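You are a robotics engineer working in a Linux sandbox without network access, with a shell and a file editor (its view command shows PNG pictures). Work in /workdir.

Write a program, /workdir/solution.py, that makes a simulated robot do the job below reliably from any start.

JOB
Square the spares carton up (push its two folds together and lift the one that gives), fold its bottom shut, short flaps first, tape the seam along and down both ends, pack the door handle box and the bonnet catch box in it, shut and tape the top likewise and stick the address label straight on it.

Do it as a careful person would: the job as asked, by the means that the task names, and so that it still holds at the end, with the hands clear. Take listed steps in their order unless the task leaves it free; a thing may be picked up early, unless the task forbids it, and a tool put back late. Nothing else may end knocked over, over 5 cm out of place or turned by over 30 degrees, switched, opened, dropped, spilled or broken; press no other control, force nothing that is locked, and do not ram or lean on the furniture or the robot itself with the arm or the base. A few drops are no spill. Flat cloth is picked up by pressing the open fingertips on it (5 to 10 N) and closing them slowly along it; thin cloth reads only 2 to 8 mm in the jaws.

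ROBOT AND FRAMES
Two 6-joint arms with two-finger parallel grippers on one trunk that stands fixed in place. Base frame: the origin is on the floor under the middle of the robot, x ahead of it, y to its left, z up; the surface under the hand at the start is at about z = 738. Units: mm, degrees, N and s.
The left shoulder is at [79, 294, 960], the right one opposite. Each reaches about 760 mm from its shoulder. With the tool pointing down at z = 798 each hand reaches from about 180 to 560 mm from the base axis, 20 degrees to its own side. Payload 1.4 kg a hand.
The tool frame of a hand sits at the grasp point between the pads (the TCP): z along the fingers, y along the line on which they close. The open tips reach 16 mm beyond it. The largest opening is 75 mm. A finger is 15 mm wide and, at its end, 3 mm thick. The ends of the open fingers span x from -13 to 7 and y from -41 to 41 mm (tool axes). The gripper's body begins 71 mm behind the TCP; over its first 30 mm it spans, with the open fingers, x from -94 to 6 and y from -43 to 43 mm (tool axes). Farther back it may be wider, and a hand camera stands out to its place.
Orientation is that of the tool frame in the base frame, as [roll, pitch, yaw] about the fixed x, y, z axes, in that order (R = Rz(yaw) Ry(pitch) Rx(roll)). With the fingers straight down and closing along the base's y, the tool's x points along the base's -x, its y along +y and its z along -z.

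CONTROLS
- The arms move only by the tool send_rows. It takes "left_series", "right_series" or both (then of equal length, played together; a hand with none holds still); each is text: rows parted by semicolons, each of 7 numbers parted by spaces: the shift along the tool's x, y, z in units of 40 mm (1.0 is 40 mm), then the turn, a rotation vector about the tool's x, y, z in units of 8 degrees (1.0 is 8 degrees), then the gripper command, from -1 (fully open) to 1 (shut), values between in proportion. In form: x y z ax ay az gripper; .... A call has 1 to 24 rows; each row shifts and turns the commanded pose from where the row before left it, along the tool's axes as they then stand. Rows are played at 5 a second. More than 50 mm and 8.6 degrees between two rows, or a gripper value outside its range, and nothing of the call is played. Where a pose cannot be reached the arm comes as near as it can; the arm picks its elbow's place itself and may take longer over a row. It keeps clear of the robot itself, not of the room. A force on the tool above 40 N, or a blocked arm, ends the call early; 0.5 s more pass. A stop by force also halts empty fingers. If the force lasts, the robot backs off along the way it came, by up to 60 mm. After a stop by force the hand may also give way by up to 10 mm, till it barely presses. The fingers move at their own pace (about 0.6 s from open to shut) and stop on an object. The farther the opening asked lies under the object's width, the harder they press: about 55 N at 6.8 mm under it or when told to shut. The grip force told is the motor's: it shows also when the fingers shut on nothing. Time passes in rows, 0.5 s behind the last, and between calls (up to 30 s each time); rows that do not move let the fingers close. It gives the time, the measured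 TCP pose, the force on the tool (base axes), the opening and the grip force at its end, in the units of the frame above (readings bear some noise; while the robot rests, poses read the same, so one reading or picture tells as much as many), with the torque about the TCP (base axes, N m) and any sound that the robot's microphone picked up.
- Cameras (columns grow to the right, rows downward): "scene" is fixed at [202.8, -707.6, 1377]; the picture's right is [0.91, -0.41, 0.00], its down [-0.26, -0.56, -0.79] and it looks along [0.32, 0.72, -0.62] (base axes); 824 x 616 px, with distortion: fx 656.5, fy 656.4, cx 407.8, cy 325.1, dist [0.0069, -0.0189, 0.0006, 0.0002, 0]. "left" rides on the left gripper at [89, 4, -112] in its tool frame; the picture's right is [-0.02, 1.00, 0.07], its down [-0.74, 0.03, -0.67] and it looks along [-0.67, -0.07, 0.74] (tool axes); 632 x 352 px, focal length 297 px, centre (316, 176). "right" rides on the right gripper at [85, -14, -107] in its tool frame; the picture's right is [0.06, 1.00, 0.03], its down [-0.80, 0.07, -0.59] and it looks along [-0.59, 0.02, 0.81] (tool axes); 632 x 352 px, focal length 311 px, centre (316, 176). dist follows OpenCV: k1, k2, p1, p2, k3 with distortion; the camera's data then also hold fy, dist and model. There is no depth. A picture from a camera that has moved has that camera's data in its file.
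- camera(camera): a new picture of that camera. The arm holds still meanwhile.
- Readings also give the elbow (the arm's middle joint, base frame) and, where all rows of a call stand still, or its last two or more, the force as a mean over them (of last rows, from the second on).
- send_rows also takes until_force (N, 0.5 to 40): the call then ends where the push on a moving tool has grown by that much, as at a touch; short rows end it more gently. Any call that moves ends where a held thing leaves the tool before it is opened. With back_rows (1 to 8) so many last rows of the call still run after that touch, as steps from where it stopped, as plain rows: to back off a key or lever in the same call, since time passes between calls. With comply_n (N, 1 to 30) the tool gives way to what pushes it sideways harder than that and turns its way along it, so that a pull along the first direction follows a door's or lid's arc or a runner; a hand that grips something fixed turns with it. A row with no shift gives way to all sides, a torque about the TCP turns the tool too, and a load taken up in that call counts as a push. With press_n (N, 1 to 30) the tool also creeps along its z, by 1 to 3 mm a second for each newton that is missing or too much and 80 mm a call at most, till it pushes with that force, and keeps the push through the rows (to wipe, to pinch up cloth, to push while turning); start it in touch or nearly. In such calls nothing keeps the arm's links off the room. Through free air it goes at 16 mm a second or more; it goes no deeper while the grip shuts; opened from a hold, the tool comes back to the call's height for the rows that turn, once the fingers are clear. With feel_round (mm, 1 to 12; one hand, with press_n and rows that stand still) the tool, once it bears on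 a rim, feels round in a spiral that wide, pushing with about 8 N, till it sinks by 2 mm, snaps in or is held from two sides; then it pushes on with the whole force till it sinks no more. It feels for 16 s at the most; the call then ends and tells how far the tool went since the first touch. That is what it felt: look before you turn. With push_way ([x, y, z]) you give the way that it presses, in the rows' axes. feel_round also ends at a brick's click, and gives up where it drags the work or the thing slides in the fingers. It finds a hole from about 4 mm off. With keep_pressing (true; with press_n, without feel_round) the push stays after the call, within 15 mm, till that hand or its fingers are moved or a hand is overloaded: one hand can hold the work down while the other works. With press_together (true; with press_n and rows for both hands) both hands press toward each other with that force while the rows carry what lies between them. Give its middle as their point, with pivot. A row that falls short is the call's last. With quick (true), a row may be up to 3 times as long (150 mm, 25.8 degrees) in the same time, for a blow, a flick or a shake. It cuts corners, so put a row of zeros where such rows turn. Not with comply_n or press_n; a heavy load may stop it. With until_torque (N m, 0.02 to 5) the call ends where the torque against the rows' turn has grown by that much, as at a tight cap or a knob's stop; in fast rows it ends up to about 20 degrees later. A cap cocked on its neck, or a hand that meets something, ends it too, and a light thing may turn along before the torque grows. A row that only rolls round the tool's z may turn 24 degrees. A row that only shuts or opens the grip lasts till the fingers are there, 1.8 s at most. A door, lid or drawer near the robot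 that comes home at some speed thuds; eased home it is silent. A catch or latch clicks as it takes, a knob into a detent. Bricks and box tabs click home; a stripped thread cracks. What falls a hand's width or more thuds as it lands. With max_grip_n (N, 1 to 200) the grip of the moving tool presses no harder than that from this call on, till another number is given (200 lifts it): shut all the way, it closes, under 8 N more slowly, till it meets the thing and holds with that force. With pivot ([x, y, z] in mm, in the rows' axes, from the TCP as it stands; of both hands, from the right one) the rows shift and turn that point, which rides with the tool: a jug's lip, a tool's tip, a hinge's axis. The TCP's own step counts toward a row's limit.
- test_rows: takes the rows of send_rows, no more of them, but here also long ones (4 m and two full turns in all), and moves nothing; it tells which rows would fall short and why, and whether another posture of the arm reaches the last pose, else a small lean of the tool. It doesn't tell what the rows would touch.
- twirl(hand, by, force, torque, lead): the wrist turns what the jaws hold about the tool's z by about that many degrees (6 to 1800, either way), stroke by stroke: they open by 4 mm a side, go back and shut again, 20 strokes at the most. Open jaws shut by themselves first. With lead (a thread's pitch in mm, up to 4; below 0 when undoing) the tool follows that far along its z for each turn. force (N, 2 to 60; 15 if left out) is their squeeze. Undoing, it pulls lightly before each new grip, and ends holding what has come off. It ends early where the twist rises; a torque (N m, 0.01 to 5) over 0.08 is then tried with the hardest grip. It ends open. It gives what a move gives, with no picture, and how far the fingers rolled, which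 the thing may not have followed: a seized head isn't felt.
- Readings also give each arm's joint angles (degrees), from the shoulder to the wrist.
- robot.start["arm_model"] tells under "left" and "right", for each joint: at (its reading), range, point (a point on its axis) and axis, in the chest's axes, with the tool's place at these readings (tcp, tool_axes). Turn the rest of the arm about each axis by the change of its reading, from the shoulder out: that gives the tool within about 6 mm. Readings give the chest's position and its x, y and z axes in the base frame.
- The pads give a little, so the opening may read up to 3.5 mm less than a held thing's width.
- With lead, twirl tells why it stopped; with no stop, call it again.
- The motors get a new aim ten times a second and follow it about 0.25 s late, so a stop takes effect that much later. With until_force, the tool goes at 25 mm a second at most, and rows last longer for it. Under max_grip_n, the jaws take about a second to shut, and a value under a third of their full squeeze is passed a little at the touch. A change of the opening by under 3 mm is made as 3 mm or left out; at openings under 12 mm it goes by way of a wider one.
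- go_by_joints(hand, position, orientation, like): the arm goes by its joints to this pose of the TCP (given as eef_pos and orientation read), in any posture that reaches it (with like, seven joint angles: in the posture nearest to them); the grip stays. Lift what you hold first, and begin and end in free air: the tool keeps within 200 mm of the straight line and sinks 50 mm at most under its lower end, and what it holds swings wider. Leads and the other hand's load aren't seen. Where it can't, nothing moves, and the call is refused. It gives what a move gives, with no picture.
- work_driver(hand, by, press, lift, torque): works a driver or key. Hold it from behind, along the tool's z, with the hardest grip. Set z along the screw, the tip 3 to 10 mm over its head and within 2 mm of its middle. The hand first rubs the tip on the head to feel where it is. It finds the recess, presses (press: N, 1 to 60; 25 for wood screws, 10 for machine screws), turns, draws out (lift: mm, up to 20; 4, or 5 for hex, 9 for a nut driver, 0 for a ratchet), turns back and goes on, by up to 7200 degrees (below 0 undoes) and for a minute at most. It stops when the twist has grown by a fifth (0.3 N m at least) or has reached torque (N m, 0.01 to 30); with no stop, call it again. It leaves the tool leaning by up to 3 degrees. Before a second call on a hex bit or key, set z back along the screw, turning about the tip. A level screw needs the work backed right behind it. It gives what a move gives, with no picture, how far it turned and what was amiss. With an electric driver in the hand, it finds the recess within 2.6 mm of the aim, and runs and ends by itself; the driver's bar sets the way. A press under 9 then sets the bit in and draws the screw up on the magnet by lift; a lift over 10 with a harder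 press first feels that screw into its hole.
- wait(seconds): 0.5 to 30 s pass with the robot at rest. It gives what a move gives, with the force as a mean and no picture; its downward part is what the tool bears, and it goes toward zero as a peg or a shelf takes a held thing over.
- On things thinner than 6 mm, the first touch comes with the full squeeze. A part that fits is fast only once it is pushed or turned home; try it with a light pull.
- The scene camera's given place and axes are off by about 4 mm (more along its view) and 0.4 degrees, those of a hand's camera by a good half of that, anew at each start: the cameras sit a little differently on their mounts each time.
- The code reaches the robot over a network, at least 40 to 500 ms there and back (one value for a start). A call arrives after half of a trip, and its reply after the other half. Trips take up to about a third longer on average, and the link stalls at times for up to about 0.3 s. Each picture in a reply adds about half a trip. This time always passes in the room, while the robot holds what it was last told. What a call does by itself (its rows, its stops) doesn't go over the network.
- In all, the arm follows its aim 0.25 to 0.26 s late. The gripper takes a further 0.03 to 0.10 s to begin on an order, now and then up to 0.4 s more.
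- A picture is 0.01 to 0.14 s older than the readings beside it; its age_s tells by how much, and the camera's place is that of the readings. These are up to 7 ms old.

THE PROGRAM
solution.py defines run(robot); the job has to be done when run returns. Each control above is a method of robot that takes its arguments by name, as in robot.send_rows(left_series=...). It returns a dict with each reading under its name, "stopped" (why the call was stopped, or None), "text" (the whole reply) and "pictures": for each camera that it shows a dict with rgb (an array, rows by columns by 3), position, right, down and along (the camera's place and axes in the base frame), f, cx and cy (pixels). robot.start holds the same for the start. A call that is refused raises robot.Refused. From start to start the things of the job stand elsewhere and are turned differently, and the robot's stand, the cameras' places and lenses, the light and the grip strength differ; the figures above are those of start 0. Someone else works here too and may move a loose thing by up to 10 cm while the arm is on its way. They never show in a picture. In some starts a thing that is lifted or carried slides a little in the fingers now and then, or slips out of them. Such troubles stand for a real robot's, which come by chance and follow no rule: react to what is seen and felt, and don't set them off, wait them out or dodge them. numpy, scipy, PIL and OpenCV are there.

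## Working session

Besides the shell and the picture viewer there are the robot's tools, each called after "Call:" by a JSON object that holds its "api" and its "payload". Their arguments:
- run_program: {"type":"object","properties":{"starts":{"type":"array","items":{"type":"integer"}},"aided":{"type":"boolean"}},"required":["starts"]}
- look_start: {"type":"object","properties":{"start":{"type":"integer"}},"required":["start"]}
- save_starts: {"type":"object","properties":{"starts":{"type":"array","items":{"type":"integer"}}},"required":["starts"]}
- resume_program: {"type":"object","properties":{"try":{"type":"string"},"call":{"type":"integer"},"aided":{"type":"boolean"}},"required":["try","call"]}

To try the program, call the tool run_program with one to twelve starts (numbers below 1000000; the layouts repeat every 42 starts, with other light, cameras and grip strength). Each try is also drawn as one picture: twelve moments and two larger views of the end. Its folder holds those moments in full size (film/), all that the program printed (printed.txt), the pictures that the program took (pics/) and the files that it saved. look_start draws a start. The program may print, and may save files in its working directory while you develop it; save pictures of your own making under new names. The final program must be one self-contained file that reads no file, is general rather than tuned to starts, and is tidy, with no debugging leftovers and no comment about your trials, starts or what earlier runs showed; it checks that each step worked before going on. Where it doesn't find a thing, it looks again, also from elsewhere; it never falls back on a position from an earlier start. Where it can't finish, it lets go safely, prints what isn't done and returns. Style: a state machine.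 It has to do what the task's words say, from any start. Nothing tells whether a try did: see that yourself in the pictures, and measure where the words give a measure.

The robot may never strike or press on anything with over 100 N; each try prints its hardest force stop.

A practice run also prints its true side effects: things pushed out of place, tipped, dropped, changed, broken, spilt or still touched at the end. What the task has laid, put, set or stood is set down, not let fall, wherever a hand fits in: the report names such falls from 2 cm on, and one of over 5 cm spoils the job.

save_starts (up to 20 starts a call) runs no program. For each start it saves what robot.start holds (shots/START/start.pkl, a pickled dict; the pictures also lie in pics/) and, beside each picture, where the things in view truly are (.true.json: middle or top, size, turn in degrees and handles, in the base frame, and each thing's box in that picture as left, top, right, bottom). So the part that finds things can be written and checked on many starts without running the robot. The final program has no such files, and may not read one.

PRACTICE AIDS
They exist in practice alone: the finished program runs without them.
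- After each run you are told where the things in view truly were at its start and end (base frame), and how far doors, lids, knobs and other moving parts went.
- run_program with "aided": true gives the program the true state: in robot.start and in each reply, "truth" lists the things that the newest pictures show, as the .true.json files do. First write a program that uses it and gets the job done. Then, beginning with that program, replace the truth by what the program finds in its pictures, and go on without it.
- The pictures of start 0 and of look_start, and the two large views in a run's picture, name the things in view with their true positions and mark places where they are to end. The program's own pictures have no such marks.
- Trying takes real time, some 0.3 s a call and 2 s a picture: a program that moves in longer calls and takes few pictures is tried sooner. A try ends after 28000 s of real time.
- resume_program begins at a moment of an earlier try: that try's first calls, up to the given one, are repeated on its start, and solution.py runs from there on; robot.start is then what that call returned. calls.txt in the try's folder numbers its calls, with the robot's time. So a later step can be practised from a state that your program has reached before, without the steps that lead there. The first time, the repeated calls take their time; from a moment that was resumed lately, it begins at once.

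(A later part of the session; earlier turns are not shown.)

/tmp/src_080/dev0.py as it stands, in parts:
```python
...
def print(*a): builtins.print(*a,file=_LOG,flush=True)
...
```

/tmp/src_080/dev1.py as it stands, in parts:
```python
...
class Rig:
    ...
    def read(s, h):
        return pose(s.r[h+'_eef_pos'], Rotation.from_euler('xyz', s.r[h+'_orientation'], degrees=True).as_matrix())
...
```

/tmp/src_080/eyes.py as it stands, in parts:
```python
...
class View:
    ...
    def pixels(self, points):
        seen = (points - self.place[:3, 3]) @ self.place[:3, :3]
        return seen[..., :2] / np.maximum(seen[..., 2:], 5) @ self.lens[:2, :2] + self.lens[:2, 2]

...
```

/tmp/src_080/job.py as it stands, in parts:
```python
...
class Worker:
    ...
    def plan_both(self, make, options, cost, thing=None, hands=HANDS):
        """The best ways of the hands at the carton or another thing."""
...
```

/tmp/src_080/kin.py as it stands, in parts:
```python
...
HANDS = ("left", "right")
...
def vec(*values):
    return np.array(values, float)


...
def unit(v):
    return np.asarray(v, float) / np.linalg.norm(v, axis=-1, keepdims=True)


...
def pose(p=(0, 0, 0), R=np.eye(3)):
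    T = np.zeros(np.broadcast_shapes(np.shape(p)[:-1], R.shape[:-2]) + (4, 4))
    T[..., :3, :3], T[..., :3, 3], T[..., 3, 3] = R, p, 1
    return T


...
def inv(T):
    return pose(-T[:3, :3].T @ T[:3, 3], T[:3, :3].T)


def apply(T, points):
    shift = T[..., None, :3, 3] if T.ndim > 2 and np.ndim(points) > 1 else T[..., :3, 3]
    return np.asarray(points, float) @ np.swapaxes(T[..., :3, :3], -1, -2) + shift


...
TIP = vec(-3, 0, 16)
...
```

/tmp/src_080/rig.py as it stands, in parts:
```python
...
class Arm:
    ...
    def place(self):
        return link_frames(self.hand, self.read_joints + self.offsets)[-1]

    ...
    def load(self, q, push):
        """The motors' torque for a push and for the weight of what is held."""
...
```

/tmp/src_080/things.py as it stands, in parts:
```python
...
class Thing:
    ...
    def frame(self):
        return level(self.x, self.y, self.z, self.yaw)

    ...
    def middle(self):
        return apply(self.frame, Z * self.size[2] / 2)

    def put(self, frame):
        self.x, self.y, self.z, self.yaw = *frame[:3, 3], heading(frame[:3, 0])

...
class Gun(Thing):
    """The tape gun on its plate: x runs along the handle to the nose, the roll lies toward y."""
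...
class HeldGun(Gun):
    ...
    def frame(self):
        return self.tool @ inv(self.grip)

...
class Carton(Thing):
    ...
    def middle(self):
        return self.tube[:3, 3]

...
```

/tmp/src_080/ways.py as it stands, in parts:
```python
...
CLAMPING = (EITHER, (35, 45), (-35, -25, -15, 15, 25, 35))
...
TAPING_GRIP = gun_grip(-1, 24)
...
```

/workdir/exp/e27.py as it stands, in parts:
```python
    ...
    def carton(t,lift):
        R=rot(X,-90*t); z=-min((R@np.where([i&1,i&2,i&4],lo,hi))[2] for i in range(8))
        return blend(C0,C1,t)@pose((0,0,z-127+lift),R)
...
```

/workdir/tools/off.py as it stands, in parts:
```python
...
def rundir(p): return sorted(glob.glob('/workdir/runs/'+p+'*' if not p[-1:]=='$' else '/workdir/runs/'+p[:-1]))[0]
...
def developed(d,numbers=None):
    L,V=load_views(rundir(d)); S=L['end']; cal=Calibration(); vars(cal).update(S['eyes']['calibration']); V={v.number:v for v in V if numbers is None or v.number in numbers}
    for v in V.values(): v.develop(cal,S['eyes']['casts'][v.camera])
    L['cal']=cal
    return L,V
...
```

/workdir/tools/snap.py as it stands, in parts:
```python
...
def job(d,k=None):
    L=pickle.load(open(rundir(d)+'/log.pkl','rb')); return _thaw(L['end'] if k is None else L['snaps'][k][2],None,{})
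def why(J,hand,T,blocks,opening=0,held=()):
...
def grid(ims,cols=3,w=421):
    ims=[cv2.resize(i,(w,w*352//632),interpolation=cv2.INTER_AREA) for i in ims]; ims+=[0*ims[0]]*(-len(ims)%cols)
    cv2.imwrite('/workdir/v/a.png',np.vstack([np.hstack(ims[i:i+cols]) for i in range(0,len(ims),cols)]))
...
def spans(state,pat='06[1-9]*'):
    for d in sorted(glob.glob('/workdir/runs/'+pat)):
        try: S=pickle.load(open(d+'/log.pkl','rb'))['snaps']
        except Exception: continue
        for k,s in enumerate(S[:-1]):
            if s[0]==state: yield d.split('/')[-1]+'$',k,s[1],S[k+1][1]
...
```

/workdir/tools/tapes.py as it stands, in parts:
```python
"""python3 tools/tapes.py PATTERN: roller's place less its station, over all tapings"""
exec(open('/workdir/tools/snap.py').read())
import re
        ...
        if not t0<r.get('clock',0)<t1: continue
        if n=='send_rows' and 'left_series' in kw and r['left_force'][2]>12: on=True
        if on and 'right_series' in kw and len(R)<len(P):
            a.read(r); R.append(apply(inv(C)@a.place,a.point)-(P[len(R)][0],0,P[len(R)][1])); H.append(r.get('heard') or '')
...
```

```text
truly, at the start (base frame, mm): spares carton middle [364.0, -157.0, 740.0], turned -143.0 degrees; door handle box middle [522.0, 183.0, 755.0], turned 47.0 degrees; spares carton inside top [337.0, -121.0, 816.0], turned -143.0 degrees; bonnet catch box middle [598.0, -122.0, 756.0], turned -47.0 degrees; address label middle [628.0, 52.0, 813.0], turned -158.0 degrees; spares carton front top flap middle [417.0, -228.0, 740.0], turned to 0.0 degrees (shut 90.0, open 0.0); spares carton left top flap middle [439.0, -206.0, 746.0], turned to 0.0 degrees (shut 90.0, open 0.0); spares carton back top flap middle [297.0, -318.0, 749.0], turned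 to 0.0 degrees (shut 90.0, open 0.0); spares carton left wall middle [388.0, -139.0, 746.0], turned to 2.0 degrees (shut 90.0, open 0.0); spares carton back wall middle [244.0, -247.0, 749.0], turned to 178.0 degrees (shut 90.0, open 0.0); spares carton left bottom flap middle [337.0, -71.0, 746.0], turned to 0.0 degrees (shut 90.0, open 0.0); spares carton front bottom flap middle [310.0, -86.0, 740.0], turned to 0.0 degrees (shut 90.0, open 0.0); spares carton back bottom flap middle [191.0, -176.0, 749.0], turned to 0.0 degrees (shut 90.0, open 0.0); leaflet middle [664.0, -312.0, 871.0], turned -135.0 degrees; label feeder middle [638.0, 28.0, 775.0], turned -158.0 degrees; blue tape gun middle [185.0, -528.0, 767.0], turned -35.0 degrees
truly, at the end (base frame, mm): spares carton middle [467.0, -38.0, 790.0], turned -45.0 degrees; address label middle [438.0, -66.0, 843.0], turned -132.0 degrees; spares carton back top flap middle [389.0, -123.0, 841.0], turned to 90.2 degrees (shut 90.0, open 0.0); spares carton back wall middle [362.0, -151.0, 790.0], turned to 91.7 degrees (shut 90.0, open 0.0); spares carton right top flap middle [463.0, -143.0, 837.0], turned to 90.0 degrees (shut 90.0, open 0.0); blue tape gun middle [195.0, -540.0, 767.0], turned -34.0 degrees; spares carton left top flap middle [367.0, -45.0, 837.0], turned to 90.0 degrees (shut 90.0, open 0.0); spares carton left wall middle [339.0, -19.0, 790.0], turned to 88.3 degrees (shut 90.0, open 0.0); spares carton front top flap middle [440.0, -65.0, 841.0], turned to 90.3 degrees (shut 90.0, open 0.0); spares carton right wall middle [491.0, -170.0, 790.0], turned to 88.3 degrees (shut 90.0, open 0.0)
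truly, parts that move: spares carton front top flap turns from 90 (shut) to 0 (open) degrees: 0 at the start, -17.5 to 90.3 on the way, 90.3 at the end; spares carton left top flap turns from 90 (shut) to 0 (open) degrees: 0 at the start, -15.1 to 148.8 on the way, 90 at the end; spares carton back top flap turns from 90 (shut) to 0 (open) degrees: 0 at the start, -8.4 to 90.3 on the way, 90.2 at the end; spares carton left wall turns from 90 (shut) to 0 (open) degrees: 2 at the start, 2 to 135 on the way, 88.3 at the end; spares carton back wall turns from 90 (shut) to 0 (open) degrees: 178 at the start, 45 to 178 on the way, 91.7 at the end; spares carton left bottom flap turns from 90 (shut) to 0 (open) degrees: 0 at the start, -15.6 to 149 on the way, 89.7 at the end; spares carton front bottom flap turns from 90 (shut) to 0 (open) degrees: 0 at the start, -14.1 to 90.3 on the way, 90 at the end; spares carton back bottom flap turns from 90 (shut) to 0 (open) degrees: 0 at the start, -16 to 90.3 on the way, 90 at the end

start 164: the program ran to its end; ended at 1927 s after 985 calls; force stops 0; side effects: none; picture: runs/080_start164/film.png
truly, at the start (base frame, mm): spares carton middle [351.0, -170.0, 732.0], turned -3.0 degrees; door handle box middle [375.0, 302.0, 748.0], turned -5.0 degrees; spares carton inside top [348.0, -215.0, 809.0], turned -3.0 degrees; bonnet catch box middle [298.0, 134.0, 749.0], turned -161.0 degrees; address label middle [508.0, 198.0, 806.0], turned -99.0 degrees; spares carton left top flap middle [326.0, -83.0, 739.0], turned to 0.0 degrees (shut 90.0, open 0.0); spares carton left wall middle [321.0, -168.0, 739.0], turned to 2.0 degrees (shut 90.0, open 0.0); spares carton front top flap middle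 [356.0, -81.0, 732.0], turned to 0.0 degrees (shut 90.0, open 0.0); label feeder middle [534.0, 194.0, 768.0], turned -99.0 degrees; spares carton left bottom flap middle [316.0, -253.0, 739.0], turned to 0.0 degrees (shut 90.0, open 0.0); spares carton front bottom flap middle [346.0, -259.0, 732.0], turned to 0.0 degrees (shut 90.0, open 0.0); spares carton back top flap middle [506.0, -90.0, 742.0], turned to 0.0 degrees (shut 90.0, open 0.0); spares carton back wall middle [501.0, -179.0, 742.0], turned to 178.0 degrees (shut 90.0, open 0.0); spares carton back bottom flap middle [495.0, -268.0, 742.0], turned to 0.0 degrees (shut 90.0, open 0.0)
truly, at the end (base frame, mm): spares carton middle [463.0, -164.0, 783.0], turned -75.0 degrees; address label middle [421.0, -178.0, 836.0], turned -165.0 degrees; spares carton back top flap middle [353.0, -199.0, 834.0], turned to 90.2 degrees (shut 90.0, open 0.0); spares carton right top flap middle [406.0, -253.0, 830.0], turned to 89.9 degrees (shut 90.0, open 0.0); spares carton back wall middle [316.0, -209.0, 783.0], turned to 92.5 degrees (shut 90.0, open 0.0); spares carton front top flap middle [426.0, -173.0, 834.0], turned to 90.1 degrees (shut 90.0, open 0.0); spares carton left top flap middle [374.0, -119.0, 830.0], turned to 89.9 degrees (shut 90.0, open 0.0); spares carton right wall middle [417.0, -290.0, 783.0], turned to 87.5 degrees (shut 90.0, open 0.0); spares carton left wall middle [363.0, -83.0, 783.0], turned to 87.5 degrees (shut 90.0, open 0.0)
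truly, parts that move: spares carton left top flap turns from 90 (shut) to 0 (open) degrees: 0 at the start, -15.9 to 148.9 on the way, 89.9 at the end; spares carton left wall turns from 90 (shut) to 0 (open) degrees: 2 at the start, 2 to 135 on the way, 87.5 at the end; spares carton front top flap turns from 90 (shut) to 0 (open) degrees: 0 at the start, -2 to 90.3 on the way, 90.1 at the end; spares carton left bottom flap turns from 90 (shut) to 0 (open) degrees: 0 at the start, -15.4 to 149.6 on the way, 89.7 at the end; spares carton front bottom flap turns from 90 (shut) to 0 (open) degrees: 0 at the start, -15.6 to 90.3 on the way, 90 at the end; spares carton back top flap turns from 90 (shut) to 0 (open) degrees: 0 at the start, -7.6 to 90.3 on the way, 90.2 at the end; spares carton back wall turns from 90 (shut) to 0 (open) degrees: 178 at the start, 45 to 178 on the way, 92.5 at the end; spares carton back bottom flap turns from 90 (shut) to 0 (open) degrees: 0 at the start, -19.7 to 90.3 on the way, 90 at the end

start 166: the program ran to its end; ended at 1904 s after 971 calls; force stops 0; side effects: none; picture: runs/080_start166/film.png
truly, at the start (base frame, mm): spares carton middle [492.0, -204.0, 741.0], turned -76.0 degrees; door handle box middle [453.0, -4.0, 756.0], turned -89.0 degrees; spares carton inside top [449.0, -215.0, 817.0], turned -76.0 degrees; bonnet catch box middle [418.0, 168.0, 757.0], turned -55.0 degrees; address label middle [612.0, 80.0, 814.0], turned -84.0 degrees; spares carton left bottom flap middle [402.0, -196.0, 747.0], turned to 0.0 degrees (shut 90.0, open 0.0); spares carton front bottom flap middle [406.0, -226.0, 741.0], turned to 0.0 degrees (shut 90.0, open 0.0); spares carton left wall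 middle [485.0, -175.0, 747.0], turned to 2.0 degrees (shut 90.0, open 0.0); spares carton back bottom flap middle [442.0, -371.0, 750.0], turned to 0.0 degrees (shut 90.0, open 0.0); spares carton back wall middle [528.0, -350.0, 750.0], turned to 178.0 degrees (shut 90.0, open 0.0); spares carton left top flap middle [567.0, -155.0, 747.0], turned to 0.0 degrees (shut 90.0, open 0.0); spares carton front top flap middle [578.0, -183.0, 741.0], turned to 0.0 degrees (shut 90.0, open 0.0); spares carton back top flap middle [615.0, -329.0, 750.0], turned to 0.0 degrees (shut 90.0, open 0.0)
truly, at the end (base frame, mm): spares carton middle [475.0, -45.0, 791.0], turned -45.0 degrees; address label middle [445.0, -76.0, 845.0], turned -137.0 degrees; spares carton back top flap middle [398.0, -132.0, 842.0], turned to 90.2 degrees (shut 90.0, open 0.0); spares carton back wall middle [372.0, -159.0, 791.0], turned to 92.5 degrees (shut 90.0, open 0.0); spares carton right top flap middle [471.0, -152.0, 838.0], turned to 89.9 degrees (shut 90.0, open 0.0); spares carton left top flap middle [375.0, -53.0, 838.0], turned to 89.9 degrees (shut 90.0, open 0.0); spares carton left wall middle [347.0, -27.0, 791.0], turned to 87.5 degrees (shut 90.0, open 0.0); spares carton front top flap middle [448.0, -73.0, 842.0], turned to 89.9 degrees (shut 90.0, open 0.0); spares carton right wall middle [499.0, -177.0, 791.0], turned to 87.5 degrees (shut 90.0, open 0.0)
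truly, parts that move: spares carton left bottom flap turns from 90 (shut) to 0 (open) degrees: 0 at the start, -15.8 to 148.4 on the way, 89.7 at the end; spares carton front bottom flap turns from 90 (shut) to 0 (open) degrees: 0 at the start, -15.3 to 90.3 on the way, 90 at the end; spares carton left wall turns from 90 (shut) to 0 (open) degrees: 2 at the start, 2 to 135 on the way, 87.5 at the end; spares carton back bottom flap turns from 90 (shut) to 0 (open) degrees: 0 at the start, -16.7 to 90.3 on the way, 90 at the end; spares carton back wall turns from 90 (shut) to 0 (open) degrees: 178 at the start, 45 to 178 on the way, 92.5 at the end; spares carton left top flap turns from 90 (shut) to 0 (open) degrees: 0 at the start, -15.6 to 149.4 on the way, 89.9 at the end; spares carton front top flap turns from 90 (shut) to 0 (open) degrees: 0 at the start, -19.3 to 90.3 on the way, 89.9 at the end; spares carton back top flap turns from 90 (shut) to 0 (open) degrees: 0 at the start, -9.5 to 90.4 on the way, 90.2 at the end
```

```bash
cd /workdir; N=12 python3 s.py | grep -v "NOT FOUND lie\|peak MB" | cut -c1-210; grep -h felt runs/080*/out.txt | tr '\n' ' '
```

```text
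== 080_start127 38:clear t2058 snaps 873 1839
  tape #93 [18. 18. 17. 18. 22.] top min 40 nan 0 [25. 16. 20. 22. 21.]
  [14:check_turn t1000] see carton #99 (451 -80 -59) err [1 0 0] -1.2 skew 92/88 rblf 0/90 0/90 0/90 0/90 0.98
  [25:tape t1580] tape: stopped in row 8 (right hand): the held thing left the tool; the commanded pose is now the measured one
  [26:recover t1597] see tape g #139 (577 -603 52) err [12 4 0] 23.3 0.27 lie 90
  [26:recover t1597] see tape g #139 (575 -603 46) err [9 4 0] 17.7 0.27 lie -90
  [26:recover t1597] see tape g #141 (577 -605 42) err [12 2 0] 13.9 0.26 lie 90
  [26:recover t1597] see tape g #141 (575 -607 40) err [9 0 0] 12.1 0.28 lie -90
  [26:recover t1597] see tape g #143 (577 -613 36) err [12 -7 0] 8.0 0.31 lie 90
  [26:recover t1597] see tape g #143 (576 -611 37) err [11 -4 0] 8.5 0.33 lie -90
== 080_start137 32:clear t2021 snaps 939 1834
  [6:stand_up t381] see carton #63 (371 -86 -85) err [ 2 -2 1] -2.6 skew 90/88 rblf 0/-0 63/-3 0/0 0/0 0.48
  [7:fold_short t431] see carton #66 (389 -85 -89) err [22 0 1] -7.6 skew 95/87 rblf 102/89 12/-3 96/91 -18/-1 0.56
  tape #91 [21. 20. 18. 22. 28.] top min 47 nan 0 [20. 19. 19. 21. 22.]
  [13:check_turn t1083] see carton #97 (492 -43 -59) err [ 0 -2 1] -0.7 skew 92/88 rblf 0/90 0/90 0/90 0/90 0.83
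  [18:check_pack t1248] see door h #109 (392 -133 -76) err [ 3 -11 -7] -0.0 0.16
  [24:fold_long t1481] see carton #130 (382 -78 -40) err [-2 -2 3] -0.2 skew 94/92 rblf 87/89 66/53 93/89 54/53 0.75
  tape #143 [23. 26. 31. 32. 31.] top min 33 nan 0 [21. 26. 24. 22. 22.]
  label #148 at [ 1. 31.] yaw 0.2 like 0.92
  The carton is packed, taped and labelled.
== 080_start138 40:clear t2061 snaps 997 1871
  [10:tape t694] sight #85 slid 34 swung -4.1 support 1214
  [10:tape t694] tape: the tape gun has shifted in the jaws
  [14:tape t802] sight #96 slid 34 swung -3.5 support 1117
  [14:tape t802] tape: the tape gun has shifted in the jaws
  tape #111 [19. 22. 19. 24. 30.] top min 73 nan 0 [43. 38. 33. 27. 25.]
  [21:check_turn t1118] felt [ 30. -28. 49.]
  [25:check_pack t1323] see carton #130 (435 -236 -48) err [-3 -1 2] -0.3 skew 93/92 rblf -18/0 0/1 0/-0 3/0 0.77
  [29:check_pack t1426] see carton #138 (434 -236 -48) err [-4 -1 2] -0.1 skew 94/92 rblf -18/0 0/1 0/-0 3/0 0.57
  tape #165 [22. 24. 25. 29. 27.] top min 63 nan 0 [25. 32. 22. 18. 19.]
  label #170 at [-3. 33.] yaw -0.6 like 0.92
  [39:clear t2028] see tape g #172 (276 -539 -6) err [11 4 1] 1.3 0.78
  The carton is packed, taped and labelled.
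== 080_start139 33:clear t1954 snaps 811 1733
  tape #83 [20. 21. 21. 17. 19.] top min 42 nan 0 [48. 48. 48. 47. 44.]
  [13:check_turn t940] see carton #89 (461 -39 -61) err [ 0 -1 0] -0.1 skew 91/88 rblf 0/90 0/90 0/90 0/90 0.94
  [21:pack t1205] ! 1243.3 the right forearm leant on something, up to 4 N
  [21:pack t1205] ! 1244.5 the right forearm leant on something, up to 5 N
  [21:pack t1205] ! 1249.6 the right forearm leant on something, up to 5 N
  tape #140 [23. 22. 22. 27. 28.] top min 35 nan 0 [52. 48. 40. 37. 32.]
  label #145 at [-2. 29.] yaw 0.1 like 0.92
  The carton is packed, taped and labelled.
== 080_start142 36:clear t2184 snaps 876 1967
  [10:tape t775] tape: stopped in row 5 (right hand): the held thing left the tool; the commanded pose is now the measured one
  [11:recover t906] see tape g #86 (449 -620 17) err [-3 -4 0] 10.2 0.28 lie 90
  [11:recover t906] see tape g #86 (452 -619 17) err [ 0 -3 0] 9.6 0.28 lie -90
  [12:fetch_gun t953] fetch_gun: stopped in row 3 (right hand): the held thing left the tool; the commanded pose is now the measured one
== 080_start147 33:clear t1928 snaps 887 1692
  [7:fold_short t393] see carton #68 (371 -65 -87) err [10 -5 1] -0.2 skew 87/87 rblf 93/86 -3/-4 93/90 -3/-1 0.71
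  [9:take_gun t648] see tape g #82 (549 -670 24) err [-21 -17 1] -0.7 0.54
  [9:take_gun t648] take_gun: the tape gun is no longer where it was
  [11:take_gun t734] see tape g #87 (548 -672 25) err [-22 -19 1] 0.6 0.55
  tape #97 [26. 25. 28. 32. 32.] top min 52 nan 0 [44. 36. 31. 29. 26.]
  [16:check_turn t1020] felt [ 27. -29. 49.]
  [18:arrange t1058] see door h #109 (585 -40 179) err [-12 -6 0] -0.8 0.28
  [19:pack t1131] see door h #110 (500 -40 180) err [ 1 -6 0] -0.2 -0.04 NOT FOUND
  [20:check_pack t1175] see door h #116 (457 -222 129) err [ 6 -13 11] -0.8 0.39
  [23:fold_short t1254] see carton #127 (402 -66 -87) err [15 -3 3] -0.7 skew 93/92 rblf 96/80 9/0 84/81 -9/0 0.51
  [24:fold_long t1375] see carton #133 (381 -79 -44) err [ 0 -5 3] -0.4 skew 93/92 rblf 81/82 33/34 75/88 0/-1 0.48
  tape #149 [26. 25. 27. 29. 31.] top min 33 nan 0 [34. 27. 28. 26. 21.]
== 080_start150 27:give_up t1323 snaps
  [11:tape t868] tape: stopped in row 5 (right hand): the held thing left the tool; the commanded pose is now the measured one
  [12:recover t910] see tape g #96 (759 -395 159) err [-16 0 0] 0.9 0.87
  [12:recover t910] see tape g #96 (756 -368 158) err [-18 27 0] -0.0 0.37 lie 90
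  [12:recover t910] see tape g #96 (752 -369 160) err [-23 27 0] 2.5 0.34 lie -90
  [12:recover t910] see tape g #98 (758 -396 159) err [-17 -1 0] 0.9 0.87
  [12:recover t910] see tape g #98 (750 -372 162) err [-25 24 0] 4.1 0.26 lie -90
  [13:fetch_gun t964] see tape g #102 (758 -396 158) err [-17 -1 0] 0.3 0.89
  [13:fetch_gun t964] fetch_gun: the tape gun is out of reach
  [14:recover t972] see tape g #103 (759 -399 158) err [-16 -3 0] 0.4 0.89
== 080_start152 26:give_up t1592 snaps 794
  tape #90 [18. 11. 14. 19. 20.] top min 75 nan 0 [46. 41. 39. 36. 33.]
  [13:check_turn t918] felt [-2. 2. -3.]
  [15:check_turn t1022] felt [-2. 2. -3.]
  [17:check_turn t1128] felt [-1. 2. -3.]
  [19:check_turn t1233] felt [-3. 3. -3.]
  [21:check_turn t1340] felt [-2. 2. -3.]
  [23:check_turn t1443] felt [-3. 2. -3.]
  [23:check_turn t1443] see carton #144 (457 -52 -58) err [ 1 -3 1] -0.8 skew 88/87 rblf 102/90 105/90 -6/90 105/90 0.96
  [25:check_turn t1546] felt [-3. 3. -3.]
  Not done: pack the door handle box; pack the bonnet catch box; fold the top; tape the top; stick the label on straight; put the tape gun back
== 080_start158 29:clear t2115 snaps 1023 1873
  tape #95 [17. 16. 12. 15. 16.] top min 61 nan 0 [26. 20. 19. 19. 19.]
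  [14:check_turn t1169] felt [ 27. -27. 50.]
  [17:pack t1281] ! 1332.7 the right forearm leant on something, up to 5 N
  tape #139 [16. 15. 17. 20. 21.] top min 63 nan 0 [22. 23. 22. 20. 22.]
  label #144 at [-0. 34.] yaw -3.8 like 0.89
  The carton is packed, taped and labelled.
== 080_start160 37:clear t2128 snaps 885 1862
  tape #91 [55. 55. 50. 46. 52.] top min 38 nan 0 [26. 23. 22. 22. 21.]
  [14:check_turn t1012] see carton #97 (488 -43 -56) err [0 0 0] -1.4 skew 92/88 rblf 0/90 0/90 0/90 0/90 0.97
  [20:pack t1219] ! 1256.2 the right forearm leant on something, up to 5 N
  [20:pack t1219] ! 1257.3 the right forearm leant on something, up to 5 N
  [20:pack t1219] ! 1262.5 the right forearm leant on something, up to 5 N
  [25:tape t1644] sight #139 slid 34 swung -2.3 support 1471
  [25:tape t1644] tape: the tape gun has shifted in the jaws
  tape #145 [55. 55. 50. 46. 52.] top min 38 nan 0 [26. 23. 22. 22. 21.]
  [29:tape t1762] tape: the right hand finds no free way
  [30:recover t1926] see carton #153 (476 -110 -48) err [ 60 -11 -4] -3.6 skew 144/92 rblf 0/90 0/90 0/90 0/90 0.60
  tape #157 [18. 17. 19. 33. 71.] top min 54 nan 0 [16. 14. 11. 13. 12.]
  label #162 at [-4. 37.] yaw 3.1 like 0.88
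== 080_start164 32:clear t1917 snaps 849 1667
  [13:check_tape t885] see carton #94 (413 -100 -42) err [-1 0 1] -0.1 skew 88/88 rblf 42/90 105/90 105/90 90/90 0.89
  tape #96 [13. 13. 12. 11. 15.] top min 60 nan 0 [33. 28. 24. 22. 21.]
  [15:check_turn t973] felt [ 30. -27. 49.]
  [26:check_tape t1704] see carton #144 (416 -100 -44) err [-2 -1 3] -0.7 skew 93/92 rblf 42/90 87/90 114/90 90/90 0.89
  tape #146 [21. 24. 26. 27. 30.] top min 32 nan 0 [21. 23. 23. 18. 19.]
  label #154 at [-1. 31.] yaw 0.3 like 0.95
  The carton is packed, taped and labelled.
== 080_start166 34:clear t1894 snaps 817 1691
  [11:tape t724] see carton #82 (409 -97 -41) err [0 2 1] -0.9 skew 88/87 rblf 69/90 51/53 87/90 54/53 0.89
  tape #87 [33. 34. 37. 32. 34.] top min 32 nan 0 [32. 27. 25. 23. 22.]
  [14:check_turn t935] see carton #93 (472 -43 -55) err [-2 1 0] -1.0 skew 93/88 rblf 0/90 0/90 0/90 0/90 0.94
  [21:arrange t1107] see carton #109 (381 -231 -73) err [3 4 3] -0.8 skew 92/92 rblf 0/-0 0/-4 0/-0 -18/1 0.72
  [22:pack t1177] ! 1217.7 the right forearm leant on something, up to 6 N
  [22:pack t1177] ! 1218.7 the right forearm leant on something, up to 6 N
  [22:pack t1177] ! 1223.8 the right forearm leant on something, up to 6 N
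  [25:fold_long t1369] see carton #125 (383 -75 -40) err [1 6 3] -0.7 skew 91/92 rblf 81/83 -3/-6 75/90 -3/1 0.69
  tape #144 [18. 20. 25. 24. 30.] top min 29 nan 0 [24. 23. 22. 20. 21.]
  [32:check_label t1832] see carton #149 (414 -100 -44) err [-3 1 3] -0.7 skew 91/92 rblf 105/90 90/90 -6/90 75/90 0.24
  label #149 at [-4. 34.] yaw -3.0 like 0.88
  [33:clear t1857] see tape g #151 (488 -600 32) err [ 4 13 0] 0.1 0.79
  felt [ 30. -28.  49.]   felt [ 27. -29.  49.]   felt [-2.  2. -3.]   felt [-2.  2. -3.]   felt [-1.  2. -3.]   felt [-3.  3. -3.]   felt [-2.  2. -3.]   felt [-3.  2. -3.]   felt [-3.  3. -3.]   felt [ 27. -27.  50.]   felt [ 30. -27.  49.] 
```

```bash
cd /workdir && grep -n "^def turning_way" -B22 -A26 src/ways.py; cat > /tmp/a.py <<'E'
exec(open('/workdir/tools/snap.py').read())
for d,k,t0,t1 in list(spans('turn','07[5-8]*'))+list(spans('turn','08*')):
    J=job(d,k+1); L=pickle.load(open(rundir(d)+'/log.pkl','rb')); S=L['snaps']
    if S[k+1][0]!='check_turn' or k+2>=len(S): continue
    c=J.carton; c.put(c.frame@pose(-30*Y))
    ch=[]; f=J.rig.choose
    J.rig.choose=lambda *a,**kw:(ch.append(f(*a,**kw)),ch[-1])[1]
    try: W=J.plan_both(partial(turning_way, c), CLAMPING, lambda hand, side, tilt, lean: abs(abs(lean) - 30) / 2)
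    except Exception as e: continue
    C=[(kw,r) for n,kw,r in L['calls'] if t0<r.get('clock',0)<t1 and 'left_series' in kw and 'right_series' in kw]
    print(d,S[k+2][0],'(%.0f %.0f %.0f) skew %.0f'%(c.x,c.y,c.yaw,c.skew),ch)
E
python3 /tmp/a.py | tr -d '$' | sed 's/_start//; s/stand_up/LY/' | awk '{printf "%s | ", $0; if(NR%2==0) print ""}'
```

```text
89-STANDING = (EITHER, (-50, -42, -35, -27, -20), (0, 12))
90-
91-
92-def clamp(hand, frame, turn, across, height, gap=0, squeeze=0):
93-    """The station of a hand's tips on its end wall of a carton that stands in the frame."""
94-    end = OUTWARD[hand]
95-    return touch(frame, rot(Z, -90 * end) @ turn, (end * (111 + gap), across, height),
96-                 (-end * squeeze, 0, 0.04 * squeeze))
97-
98-
99-CLAMPING = (EITHER, (35, 45), (-35, -25, -15, 15, 25, 35))
100-
101-
102-def sliding_way(carton, goal, hand, *option):
103-    at = partial(clamp, hand, turn=stance(*option), across=0, height=carton.middle[2] - carton.z + 20)
104-    return [at(carton.frame, gap=25), at(carton.frame), at(carton.frame, squeeze=7),
105-            at(goal, squeeze=7), at(goal), at(goal, gap=25)]
106-
107-
108-SLIDING = (EITHER, (22, 35, 45), (-45, -35, -25, -15, 15, 25, 35, 45))
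109-
110-
111:def turning_way(carton, hand, *option):
112-    """Lifted by two points below its middle, the carton swings over; it is rolled on to its base."""
113-    path = [(-18, 91, 25), (-18, 91)] + [(across, height, 0, 9) for across, height in (
114-        (-18, 91), (-8, 105), (-8, 118), (-18, 128), (-28, 140), (-45, 143), (-45, 128), (-20, 124),
115-        (10, 112), (40, 96), (50, 88))] + [(50, 88), (50, 88, 30)]
116-    return [clamp(hand, carton.frame, stance(*option), *station) for station in path]
117-
118-
119-def flap_push(angle, rest, force):
120-    """The push, in the hinge's frame, that bends a flap from its rest to an angle."""
121-    return -force * np.clip((angle - rest + 4) / 24, 0, 1) * rot(X, min(angle, 130)) @ Y
122-
123-
124-def folding_way(carton, hand, side, tilt, lean):
125-    """The jaws come down over an upright short flap, or else beside its wall. The outer finger
126-    pushes the flap far into the carton; then the hand goes back, and down beside the wall."""
127-    def beside(*places):
128-        return [touch(hinge, stance(side, tilt, lean), (36 * side, *place)) for place in places]
129-
130-    hinge, rest, askew = carton.hinge(hand), getattr(carton, hand), tilt * (hand == "left")
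131-    held = hinge @ flap_grip(36 * side, side, lean, -askew, 62)
132-    inward = -0.7 * askew * hinge[:3, 1]
133-    way = [shifted(held, inward + 52 * Z), shifted(held, inward), held]
134-    if rest > UPRIGHT:
135-        way = beside((40, 90), (40, -18), (24, -18))
136-    for a, force in ((-8, 0), (20, 5), (35, 5), (50, 5), (70, 5), (90, 5), (115, 5), (135, 5), (148, 6),
137-                     (120, 3), (90, 0), (50, 0), (10, 0)):
07511 pack (399 -83 -65) skew 87 [(1, 35, -25), (1, 35, 25)] | 07514 pack (400 -84 -55) skew 88 [(-1, 35, -25), (1, 35, 25)] | 
07517 pack (399 -85 -56) skew 88 [(-1, 35, -25), (1, 35, 25)] | 07518 LY (386 -84 -55) skew 87 [(-1, 35, 25), (1, 35, 25)] | 
07519 pack (400 -88 -57) skew 88 [(-1, 35, 25), (1, 35, 25)] | 07520 LY (400 -86 -57) skew 88 [(-1, 35, 25), (1, 35, 25)] | 
0757 pack (401 -86 -56) skew 87 [(-1, 35, 25), (1, 35, 25)] | 0758 LY (410 -102 -45) skew 86 [(1, 35, 25), (1, 35, 35)] | 
07623 pack (400 -124 -55) skew 86 [(1, 45, 15), (1, 35, 25)] | 07625 LY (399 -86 -57) skew 88 [(-1, 35, -25), (1, 35, 25)] | 
07627 pack (399 -125 -56) skew 87 [(-1, 35, 25), (1, 35, 25)] | 07628 pack (403 -85 -54) skew 88 [(-1, 35, -25), (1, 35, 25)] | 
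07629 pack (398 -84 -57) skew 88 [(-1, 35, 25), (1, 35, 25)] | 07630 pack (400 -85 -55) skew 88 [(-1, 35, 25), (1, 35, 25)] | 
07631 pack (401 -105 -64) skew 86 [(1, 35, -25), (1, 35, 25)] | 0772 LY (401 -84 -65) skew 88 [(1, 35, -25), (1, 35, 25)] | 
07735 LY (415 -107 -56) skew 88 [(1, 35, -25), (1, 35, 25)] | 07739 LY (399 -86 -56) skew 89 [(-1, 35, -25), (1, 35, 25)] | 
07741 LY (385 -105 -47) skew 87 [(1, 35, 25), (1, 35, 25)] | 0781 pack (385 -125 -54) skew 88 [(1, 35, 15), (1, 35, 25)] | 
07810 pack (402 -86 -55) skew 87 [(-1, 35, -25), (1, 35, 25)] | 07811 pack (413 -119 -45) skew 92 [(1, 35, 25), (1, 35, 35)] | 
07812 pack (387 -86 -55) skew 87 [(-1, 35, 25), (1, 35, 25)] | 07813 pack (385 -85 -56) skew 87 [(-1, 35, 25), (1, 35, 25)] | 
07837 pack (399 -85 -57) skew 89 [(-1, 35, 25), (1, 35, 25)] | 0784 LY (402 -145 -55) skew 87 [(-1, 35, 25), (1, 35, 25)] | 
07840 pack (398 -84 -57) skew 88 [(-1, 35, -15), (1, 35, 25)] | 0789 pack (402 -85 -56) skew 87 [(-1, 35, 25), (1, 35, 25)] | 
080127 LY (385 -126 -55) skew 88 [(1, 35, 15), (1, 35, 25)] | 080137 LY (415 -84 -57) skew 88 [(1, 35, -25), (1, 35, 25)] | 
080138 pack (400 -85 -55) skew 88 [(-1, 35, 25), (1, 35, 25)] | 080139 LY (385 -85 -56) skew 88 [(-1, 35, 25), (1, 35, 25)] | 
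080142 LY (402 -85 -57) skew 88 [(-1, 35, 25), (1, 35, 25)] | 080147 pack (399 -106 -56) skew 87 [(-1, 35, -15), (1, 35, 25)] | 
080152 turn (400 -84 -56) skew 87 [(-1, 35, 35), (1, 35, 25)] | 080152 turn (401 -84 -55) skew 88 [(-1, 35, 35), (1, 35, 25)] | 
080152 turn (400 -86 -54) skew 87 [(-1, 35, 35), (1, 35, 25)] | 080152 turn (402 -85 -55) skew 87 [(-1, 35, 35), (1, 35, 25)] | 
080152 turn (402 -85 -55) skew 88 [(-1, 35, 35), (1, 35, 25)] | 080152 turn (401 -86 -54) skew 87 [(-1, 35, 35), (1, 35, 25)] | 
080152 give_up (401 -86 -54) skew 87 [(-1, 35, 35), (1, 35, 25)] | 080158 pack (386 -105 -65) skew 88 [(-1, 35, 25), (1, 35, 25)] | 
080160 LY (417 -84 -57) skew 88 [(1, 35, -35), (1, 35, 25)] | 080164 pack (400 -86 -56) skew 88 [(-1, 35, 25), (1, 35, 25)] | 
080166 LY (401 -84 -56) skew 87 [(-1, 35, -15), (1, 35, 25)] | 
```

```bash
cd /workdir && cat > /tmp/a.py <<'E'
exec(open('/workdir/tools/snap.py').read())
for pat in ('080_start152','078_start40','080_start138','080_start139','080_start147'):
    for d,k,t0,t1 in list(spans('turn',pat))[:2]:
        J=job(d,k+1); C=J.carton.frame@pose(-30*Y); L=pickle.load(open(rundir(d)+'/log.pkl','rb')); print(d)
        both=[(kw,r) for n,kw,r in L['calls'] if t0<r.get('clock',0)<t1 and 'left_series' in kw and 'right_series' in kw]
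        for kw,r in both[-4:]:
            for h in HANDS: J.arms[h].read(r)
            w=[t for t in r.get('truth') or [] if t['name'].endswith('left wall') or t['name'].endswith('right wall')]
            print(' ',r['clock'],kw['left_series'].count(';')+1,*['%s F%s'%(apply(inv(C)@J.arms[h].place,TIP).round().astype(int),(vec(*r[h+'_force'])@C[:3,:3]).round().astype(int)) for h in HANDS],*[(t['name'][14],apply(inv(C)@J.gauge,t['centre']).round().astype(int).tolist()) for t in w],w and (-unit(w[0]['axis'])@C[:3,:3]).round(2).tolist())
E
python3 /tmp/a.py
```

```text
080_start152$
  892.9 1 [-83 -25 309] F[1 0 1] [ -2 -83 308] F[0 0 1] ('l', [-109, -1, 126]) ('r', [105, 1, 126]) [0.0, 0.0, -1.0]
  910.2 23 [-108  -42  141] F[-9  2 -1] [106 -53 137] F[ 9  0 -1] ('l', [-105, -15, 168]) ('r', [108, -24, 166]) [-0.02, -0.23, -0.97]
  915.6 24 [-109   50   91] F[-3 -1  0] [110  44  85] F[ 2 -1  0] ('l', [-106, 71, 126]) ('r', [108, 63, 126]) [0.0, 0.0, -1.0]
  917.4 6 [-142   45   86] F[ 0  1 -1] [141  48  88] F[-1  0  0] ('r', [108, 63, 126]) ('l', [-106, 70, 126]) [0.0, 0.0, -1.0]
080_start152$
  998.4 1 [-80 -25 316] F[1 0 0] [  0 -86 309] F[0 0 0] ('l', [-107, 0, 126]) ('r', [105, 2, 126]) [0.0, 0.0, -1.0]
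  1013.9 23 [-109  -42  141] F[-9  1  0] [106 -54 138] F[10 -1 -1] ('l', [-106, -15, 169]) ('r', [108, -25, 167]) [-0.03, -0.23, -0.97]
  1019.6 24 [-109   49   90] F[-1  0  0] [110  46  87] F[4 1 0] ('l', [-106, 69, 126]) ('r', [107, 65, 126]) [0.0, 0.0, -1.0]
  1021.4 6 [-141   46   85] F[ 1  0 -1] [139  49  87] F[-1  0  0] ('r', [107, 65, 126]) ('l', [-106, 69, 126]) [0.0, 0.0, -1.0]
078_start40$
  1017.7 24 [-108  -30  142] F[-10  -1   0] [106 -29 137] F[10  1  0] ('l', [-109, -18, 171]) ('r', [104, -6, 176]) [0.02, -0.01, -1.0]
  1019.0 3 [-108  -48  145] F[-9 -1 -1] [105 -44 140] F[9 2 0] ('l', [-110, -35, 175]) ('r', [104, -21, 178]) [0.01, -0.02, -1.0]
  1024.7 24 [-107   46   93] F[-3  0  0] [110  49  86] F[ 3 -3 -1] ('l', [-106, 63, 126]) ('r', [107, 72, 128]) [0.0, 0.0, -1.0]
  1027.3 9 [-141   49   87] F[ 2 -1 -1] [140  50  87] F[-1  0  0] ('r', [107, 74, 127]) ('l', [-106, 63, 126]) [0.0, 0.0, -1.0]
080_start138$
  1094.1 1 [-86 -16 313] F[-1  1 -1] [ -1 -78 311] F[1 0 0] ('l', [-105, -1, 127]) ('r', [109, 2, 126]) [0.0, 0.0, -1.0]
  1109.3 23 [-109  -39  141] F[-10   2  -1] [106 -48 141] F[10 -1  0] ('l', [-103, -7, 103]) ('r', [109, -28, 94]) [-0.07, -0.85, 0.52]
  1114.8 24 [-109   52   93] F[-2  0  1] [111  47  87] F[ 1 -2  0] ('r', [108, 28, 52]) ('l', [-105, 51, 53]) [0.0, 0.0, 1.0]
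  1116.6 6 [-142   49   86] F[1 0 0] [140  51  88] F[ 0 -1 -1] ('l', [-105, 51, 53]) ('r', [108, 28, 52]) [0.0, 0.0, 1.0]
080_start139$
  915.9 1 [-91 -13 311] F[ 0  0 -1] [ 19 -93 316] F[0 0 0] ('l', [-108, -1, 126]) ('r', [105, 1, 127]) [0.0, 0.0, -1.0]
  931.3 24 [-110  -39  141] F[-11   1  -2] [106 -50 140] F[ 9 -2  1] ('l', [-107, -5, 102]) ('r', [106, -26, 93]) [-0.09, -0.88, 0.46]
  936.9 24 [-108   51   95] F[-3  1  2] [111  48  90] F[4 0 0] ('r', [111, 81, 79]) ('l', [-102, 98, 78]) [-0.11, -0.99, 0.0]
  938.9 6 [-140   48   89] F[ 0  0 -1] [138  49  86] F[-1 -1  0] ('r', [111, 81, 79]) ('l', [-102, 98, 78]) [-0.11, -0.99, 0.0]
080_start147$
  1009.9 24 [-109  -23  137] F[-8 -1 -1] [105 -25 132] F[10  1  0] ('l', [-114, 5, 147]) ('r', [101, 12, 149]) [0.02, -0.5, -0.87]
  1011.2 4 [-109  -44  145] F[-8  0  0] [104 -47 141] F[ 7  0 -1] ('l', [-113, -34, 95]) ('r', [100, -33, 94]) [0.02, -0.85, 0.53]
  1016.7 24 [-109   49   94] F[-4 -1  0] [107  46  89] F[ 4 -1  0] ('r', [102, 18, 53]) ('l', [-111, 22, 52]) [0.0, 0.0, 1.0]
  1019.2 9 [-142   51   89] F[ 0 -1 -1] [138  50  88] F[ 1  2 -1] ('l', [-111, 23, 51]) ('r', [103, 19, 53]) [0.0, 0.0, 1.0]
```

```bash
cd /workdir && cat > /tmp/a.py <<'E'
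exec(open('/workdir/tools/snap.py').read())
for d in sorted(glob.glob('/workdir/runs/0[678]*')):
    try: txt=open(d+'/out.txt').read()
    except Exception: continue
    if 'held thing left' not in txt: continue
    L=pickle.load(open(d+'/log.pkl','rb')); C=L['calls']
    for i,(n,kw,r) in enumerate(C):
        if 'held thing left' in str(r.get('stopped')):
            k=max(j for j,s in enumerate(L['snaps']) if s[1]<r['clock']); st=L['snaps'][k][0]
            if st in('pack','lay_out','arrange','stand_up'): print(d[-12:],st); continue
            J=job(d.split('/')[-1]+'$',k); a=J.arms['right']; a.read(r); G=a.place@inv(TAPING_GRIP)
            t=[t for n2,k2,r2 in C[i+1:i+60] for t in r2.get('truth') or [] if 'gun' in t['name']]
            print(d[-12:],st,len(J.packed),'at',(apply(G,Gun.balance)-Z*J.carton.z).round(),'x',G[:3,0].round(1),'z',G[:3,2].round(1),'->',t and (t[0]['centre'],t[0]['yaw'],t[0]['tilt']))
E
python3 /tmp/a.py
```

```text
/062_start12 lay_out
/062_start12 recover 0 at [ 169. -245.  251.] x [-0.7 -0.5 -0.5] z [-0.4 -0.3  0.8] -> ([188.0, -523.0, 771.0], -12.0, 0)
/069_start12 recover 0 at [ 287. -216.  188.] x [-0.8  0.1 -0.6] z [-0.6 -0.3  0.8] -> []
/069_start12 recover 0 at [ 293. -248.  189.] x [-0.8  0.  -0.6] z [-0.5 -0.4  0.8] -> []
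/069_start12 fold_short 0 at [ 281. -141.  145.] x [-0.9  0.  -0.4] z [-0.4 -0.4  0.8] -> []
/069_start15 fold_short 0 at [ 301. -248.  188.] x [-0.8  0.1 -0.6] z [-0.6 -0.4  0.7] -> []
/069_start24 fold_short 0 at [ 271. -200.  186.] x [-0.8  0.1 -0.6] z [-0.5 -0.4  0.7] -> []
/069_start33 fold_short 0 at [ 294. -186.  181.] x [-0.9 -0.1 -0.5] z [-0.4 -0.3  0.8] -> []
/073_start21 fold_short 0 at [ 269. -148.  183.] x [-0.9  0.1 -0.5] z [-0.5 -0.3  0.8] -> []
s/075_start9 tape 0 at [ 474. -383.  237.] x [-0.3  0.6 -0.7] z [-0.9  0.1  0.4] -> ([519.0, -485.0, 792.0], 118.0, 90)
/076_start25 tape 0 at [ 183. -502.  149.] x [ 1.  -0.1  0.1] z [-0.1  0.   1. ] -> ([155.0, -513.0, 777.0], -3.0, 0)
/076_start26 tape 0 at [ 542. -269.  367.] x [ 0. -0. -1.] z [-0.9 -0.5 -0. ] -> []
/076_start28 pack
/076_start29 pack
/076_start29 clear 2 at [ 321. -686.   38.] x [-0.6 -0.2 -0.8] z [-0.7 -0.2  0.6] -> ([414.0, -616.0, 769.0], 17.0, 0)
/076_start31 tape 0 at [ 455. -558.  104.] x [0.9 0.5 0.1] z [-0.1 -0.   1. ] -> ([422.0, -585.0, 774.0], 27.0, 0)
/076_start32 take_gun 0 at [ 414. -573.  101.] x [0.9 0.3 0.1] z [-0.1 -0.   1. ] -> ([387.0, -580.0, 766.0], 21.0, 0)
/076_start34 take_gun 0 at [ 232. -551.  106.] x [ 0.9 -0.3  0.1] z [-0.1  0.   1. ] -> ([207.0, -548.0, 767.0], -14.0, 0)
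/077_start35 tape 0 at [ 439. -481.  214.] x [ 0.5  0.9 -0.1] z [-0.4  0.4  0.8] -> ([548.0, -622.0, 763.0], 69.0, 0)
/077_start41 take_gun 0 at [ 159. -602.  111.] x [ 0.8 -0.6  0.1] z [-0.1  0.1  1. ] -> ([153.0, -582.0, 760.0], -33.0, 0)
s/078_start1 tape 2 at [ 518. -475.  229.] x [ 0.2  0.9 -0.2] z [-0.6  0.3  0.8] -> ([770.0, -604.0, 765.0], 75.0, 176)
/078_start12 tape 2 at [ 349. -428.  182.] x [ 0.1  0.8 -0.5] z [-0.7  0.4  0.6] -> ([433.0, -491.0, 771.0], 98.0, 0)
/078_start12 take_gun 2 at [ 359. -527.  108.] x [0.8 0.6 0.1] z [-0.1 -0.   1. ] -> ([339.0, -556.0, 771.0], 39.0, 0)
/078_start16 lay_out
s/078_start9 pack
s/078_start9 pack
s/078_start9 tape 2 at [ 505. -478.  114.] x [0.8 0.6 0.1] z [-0.1 -0.   1. ] -> ([490.0, -536.0, 771.0], 23.0, 0)
080_start127 tape 2 at [ 526. -510.  224.] x [ 0.4  0.9 -0.1] z [-0.5  0.3  0.8] -> ([575.0, -608.0, 767.0], 28.0, 0)
080_start142 tape 0 at [ 400. -557.  116.] x [1.  0.3 0.1] z [-0.1  0.   1. ] -> ([437.0, -620.0, 767.0], 6.0, 0)
080_start142 fetch_gun 0 at [ 383. -698.   60.] x [-0.6 -0.3 -0.8] z [-0.7 -0.2  0.6] -> ([430.0, -649.0, 767.0], -8.0, 0)
080_start150 tape 0 at [ 562. -225.  293.] x [ 0.2 -0.1 -1. ] z [-0.7 -0.7 -0.1] -> ([774.0, -393.0, 766.0], 158.0, 0)
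```

```bash
cd /workdir && cat > /tmp/a.py <<'E'
exec(open('/workdir/tools/snap.py').read())
L,V=developed('080_start150$',[96,98,102]); L2,V2=developed('080_start138$',[48])
ims=[]
for v,g in [(v,job('080_start150$').gun) for v in V.values()]+[(v,job('080_start138$',3).gun) for v in V2.values()]:
    c=v.pixels(g.middle[None])[0].astype(int); im=cv2.copyMakeBorder(v.rgb[...,::-1],200,200,200,200,0)[c[1]+200-88:c[1]+288,c[0]+200-158:c[0]+358]; ims.append(cv2.resize(im,(632,352),interpolation=cv2.INTER_CUBIC))
grid(ims,2,560)
E
python3 /tmp/a.py
```

```text
(no output)
```

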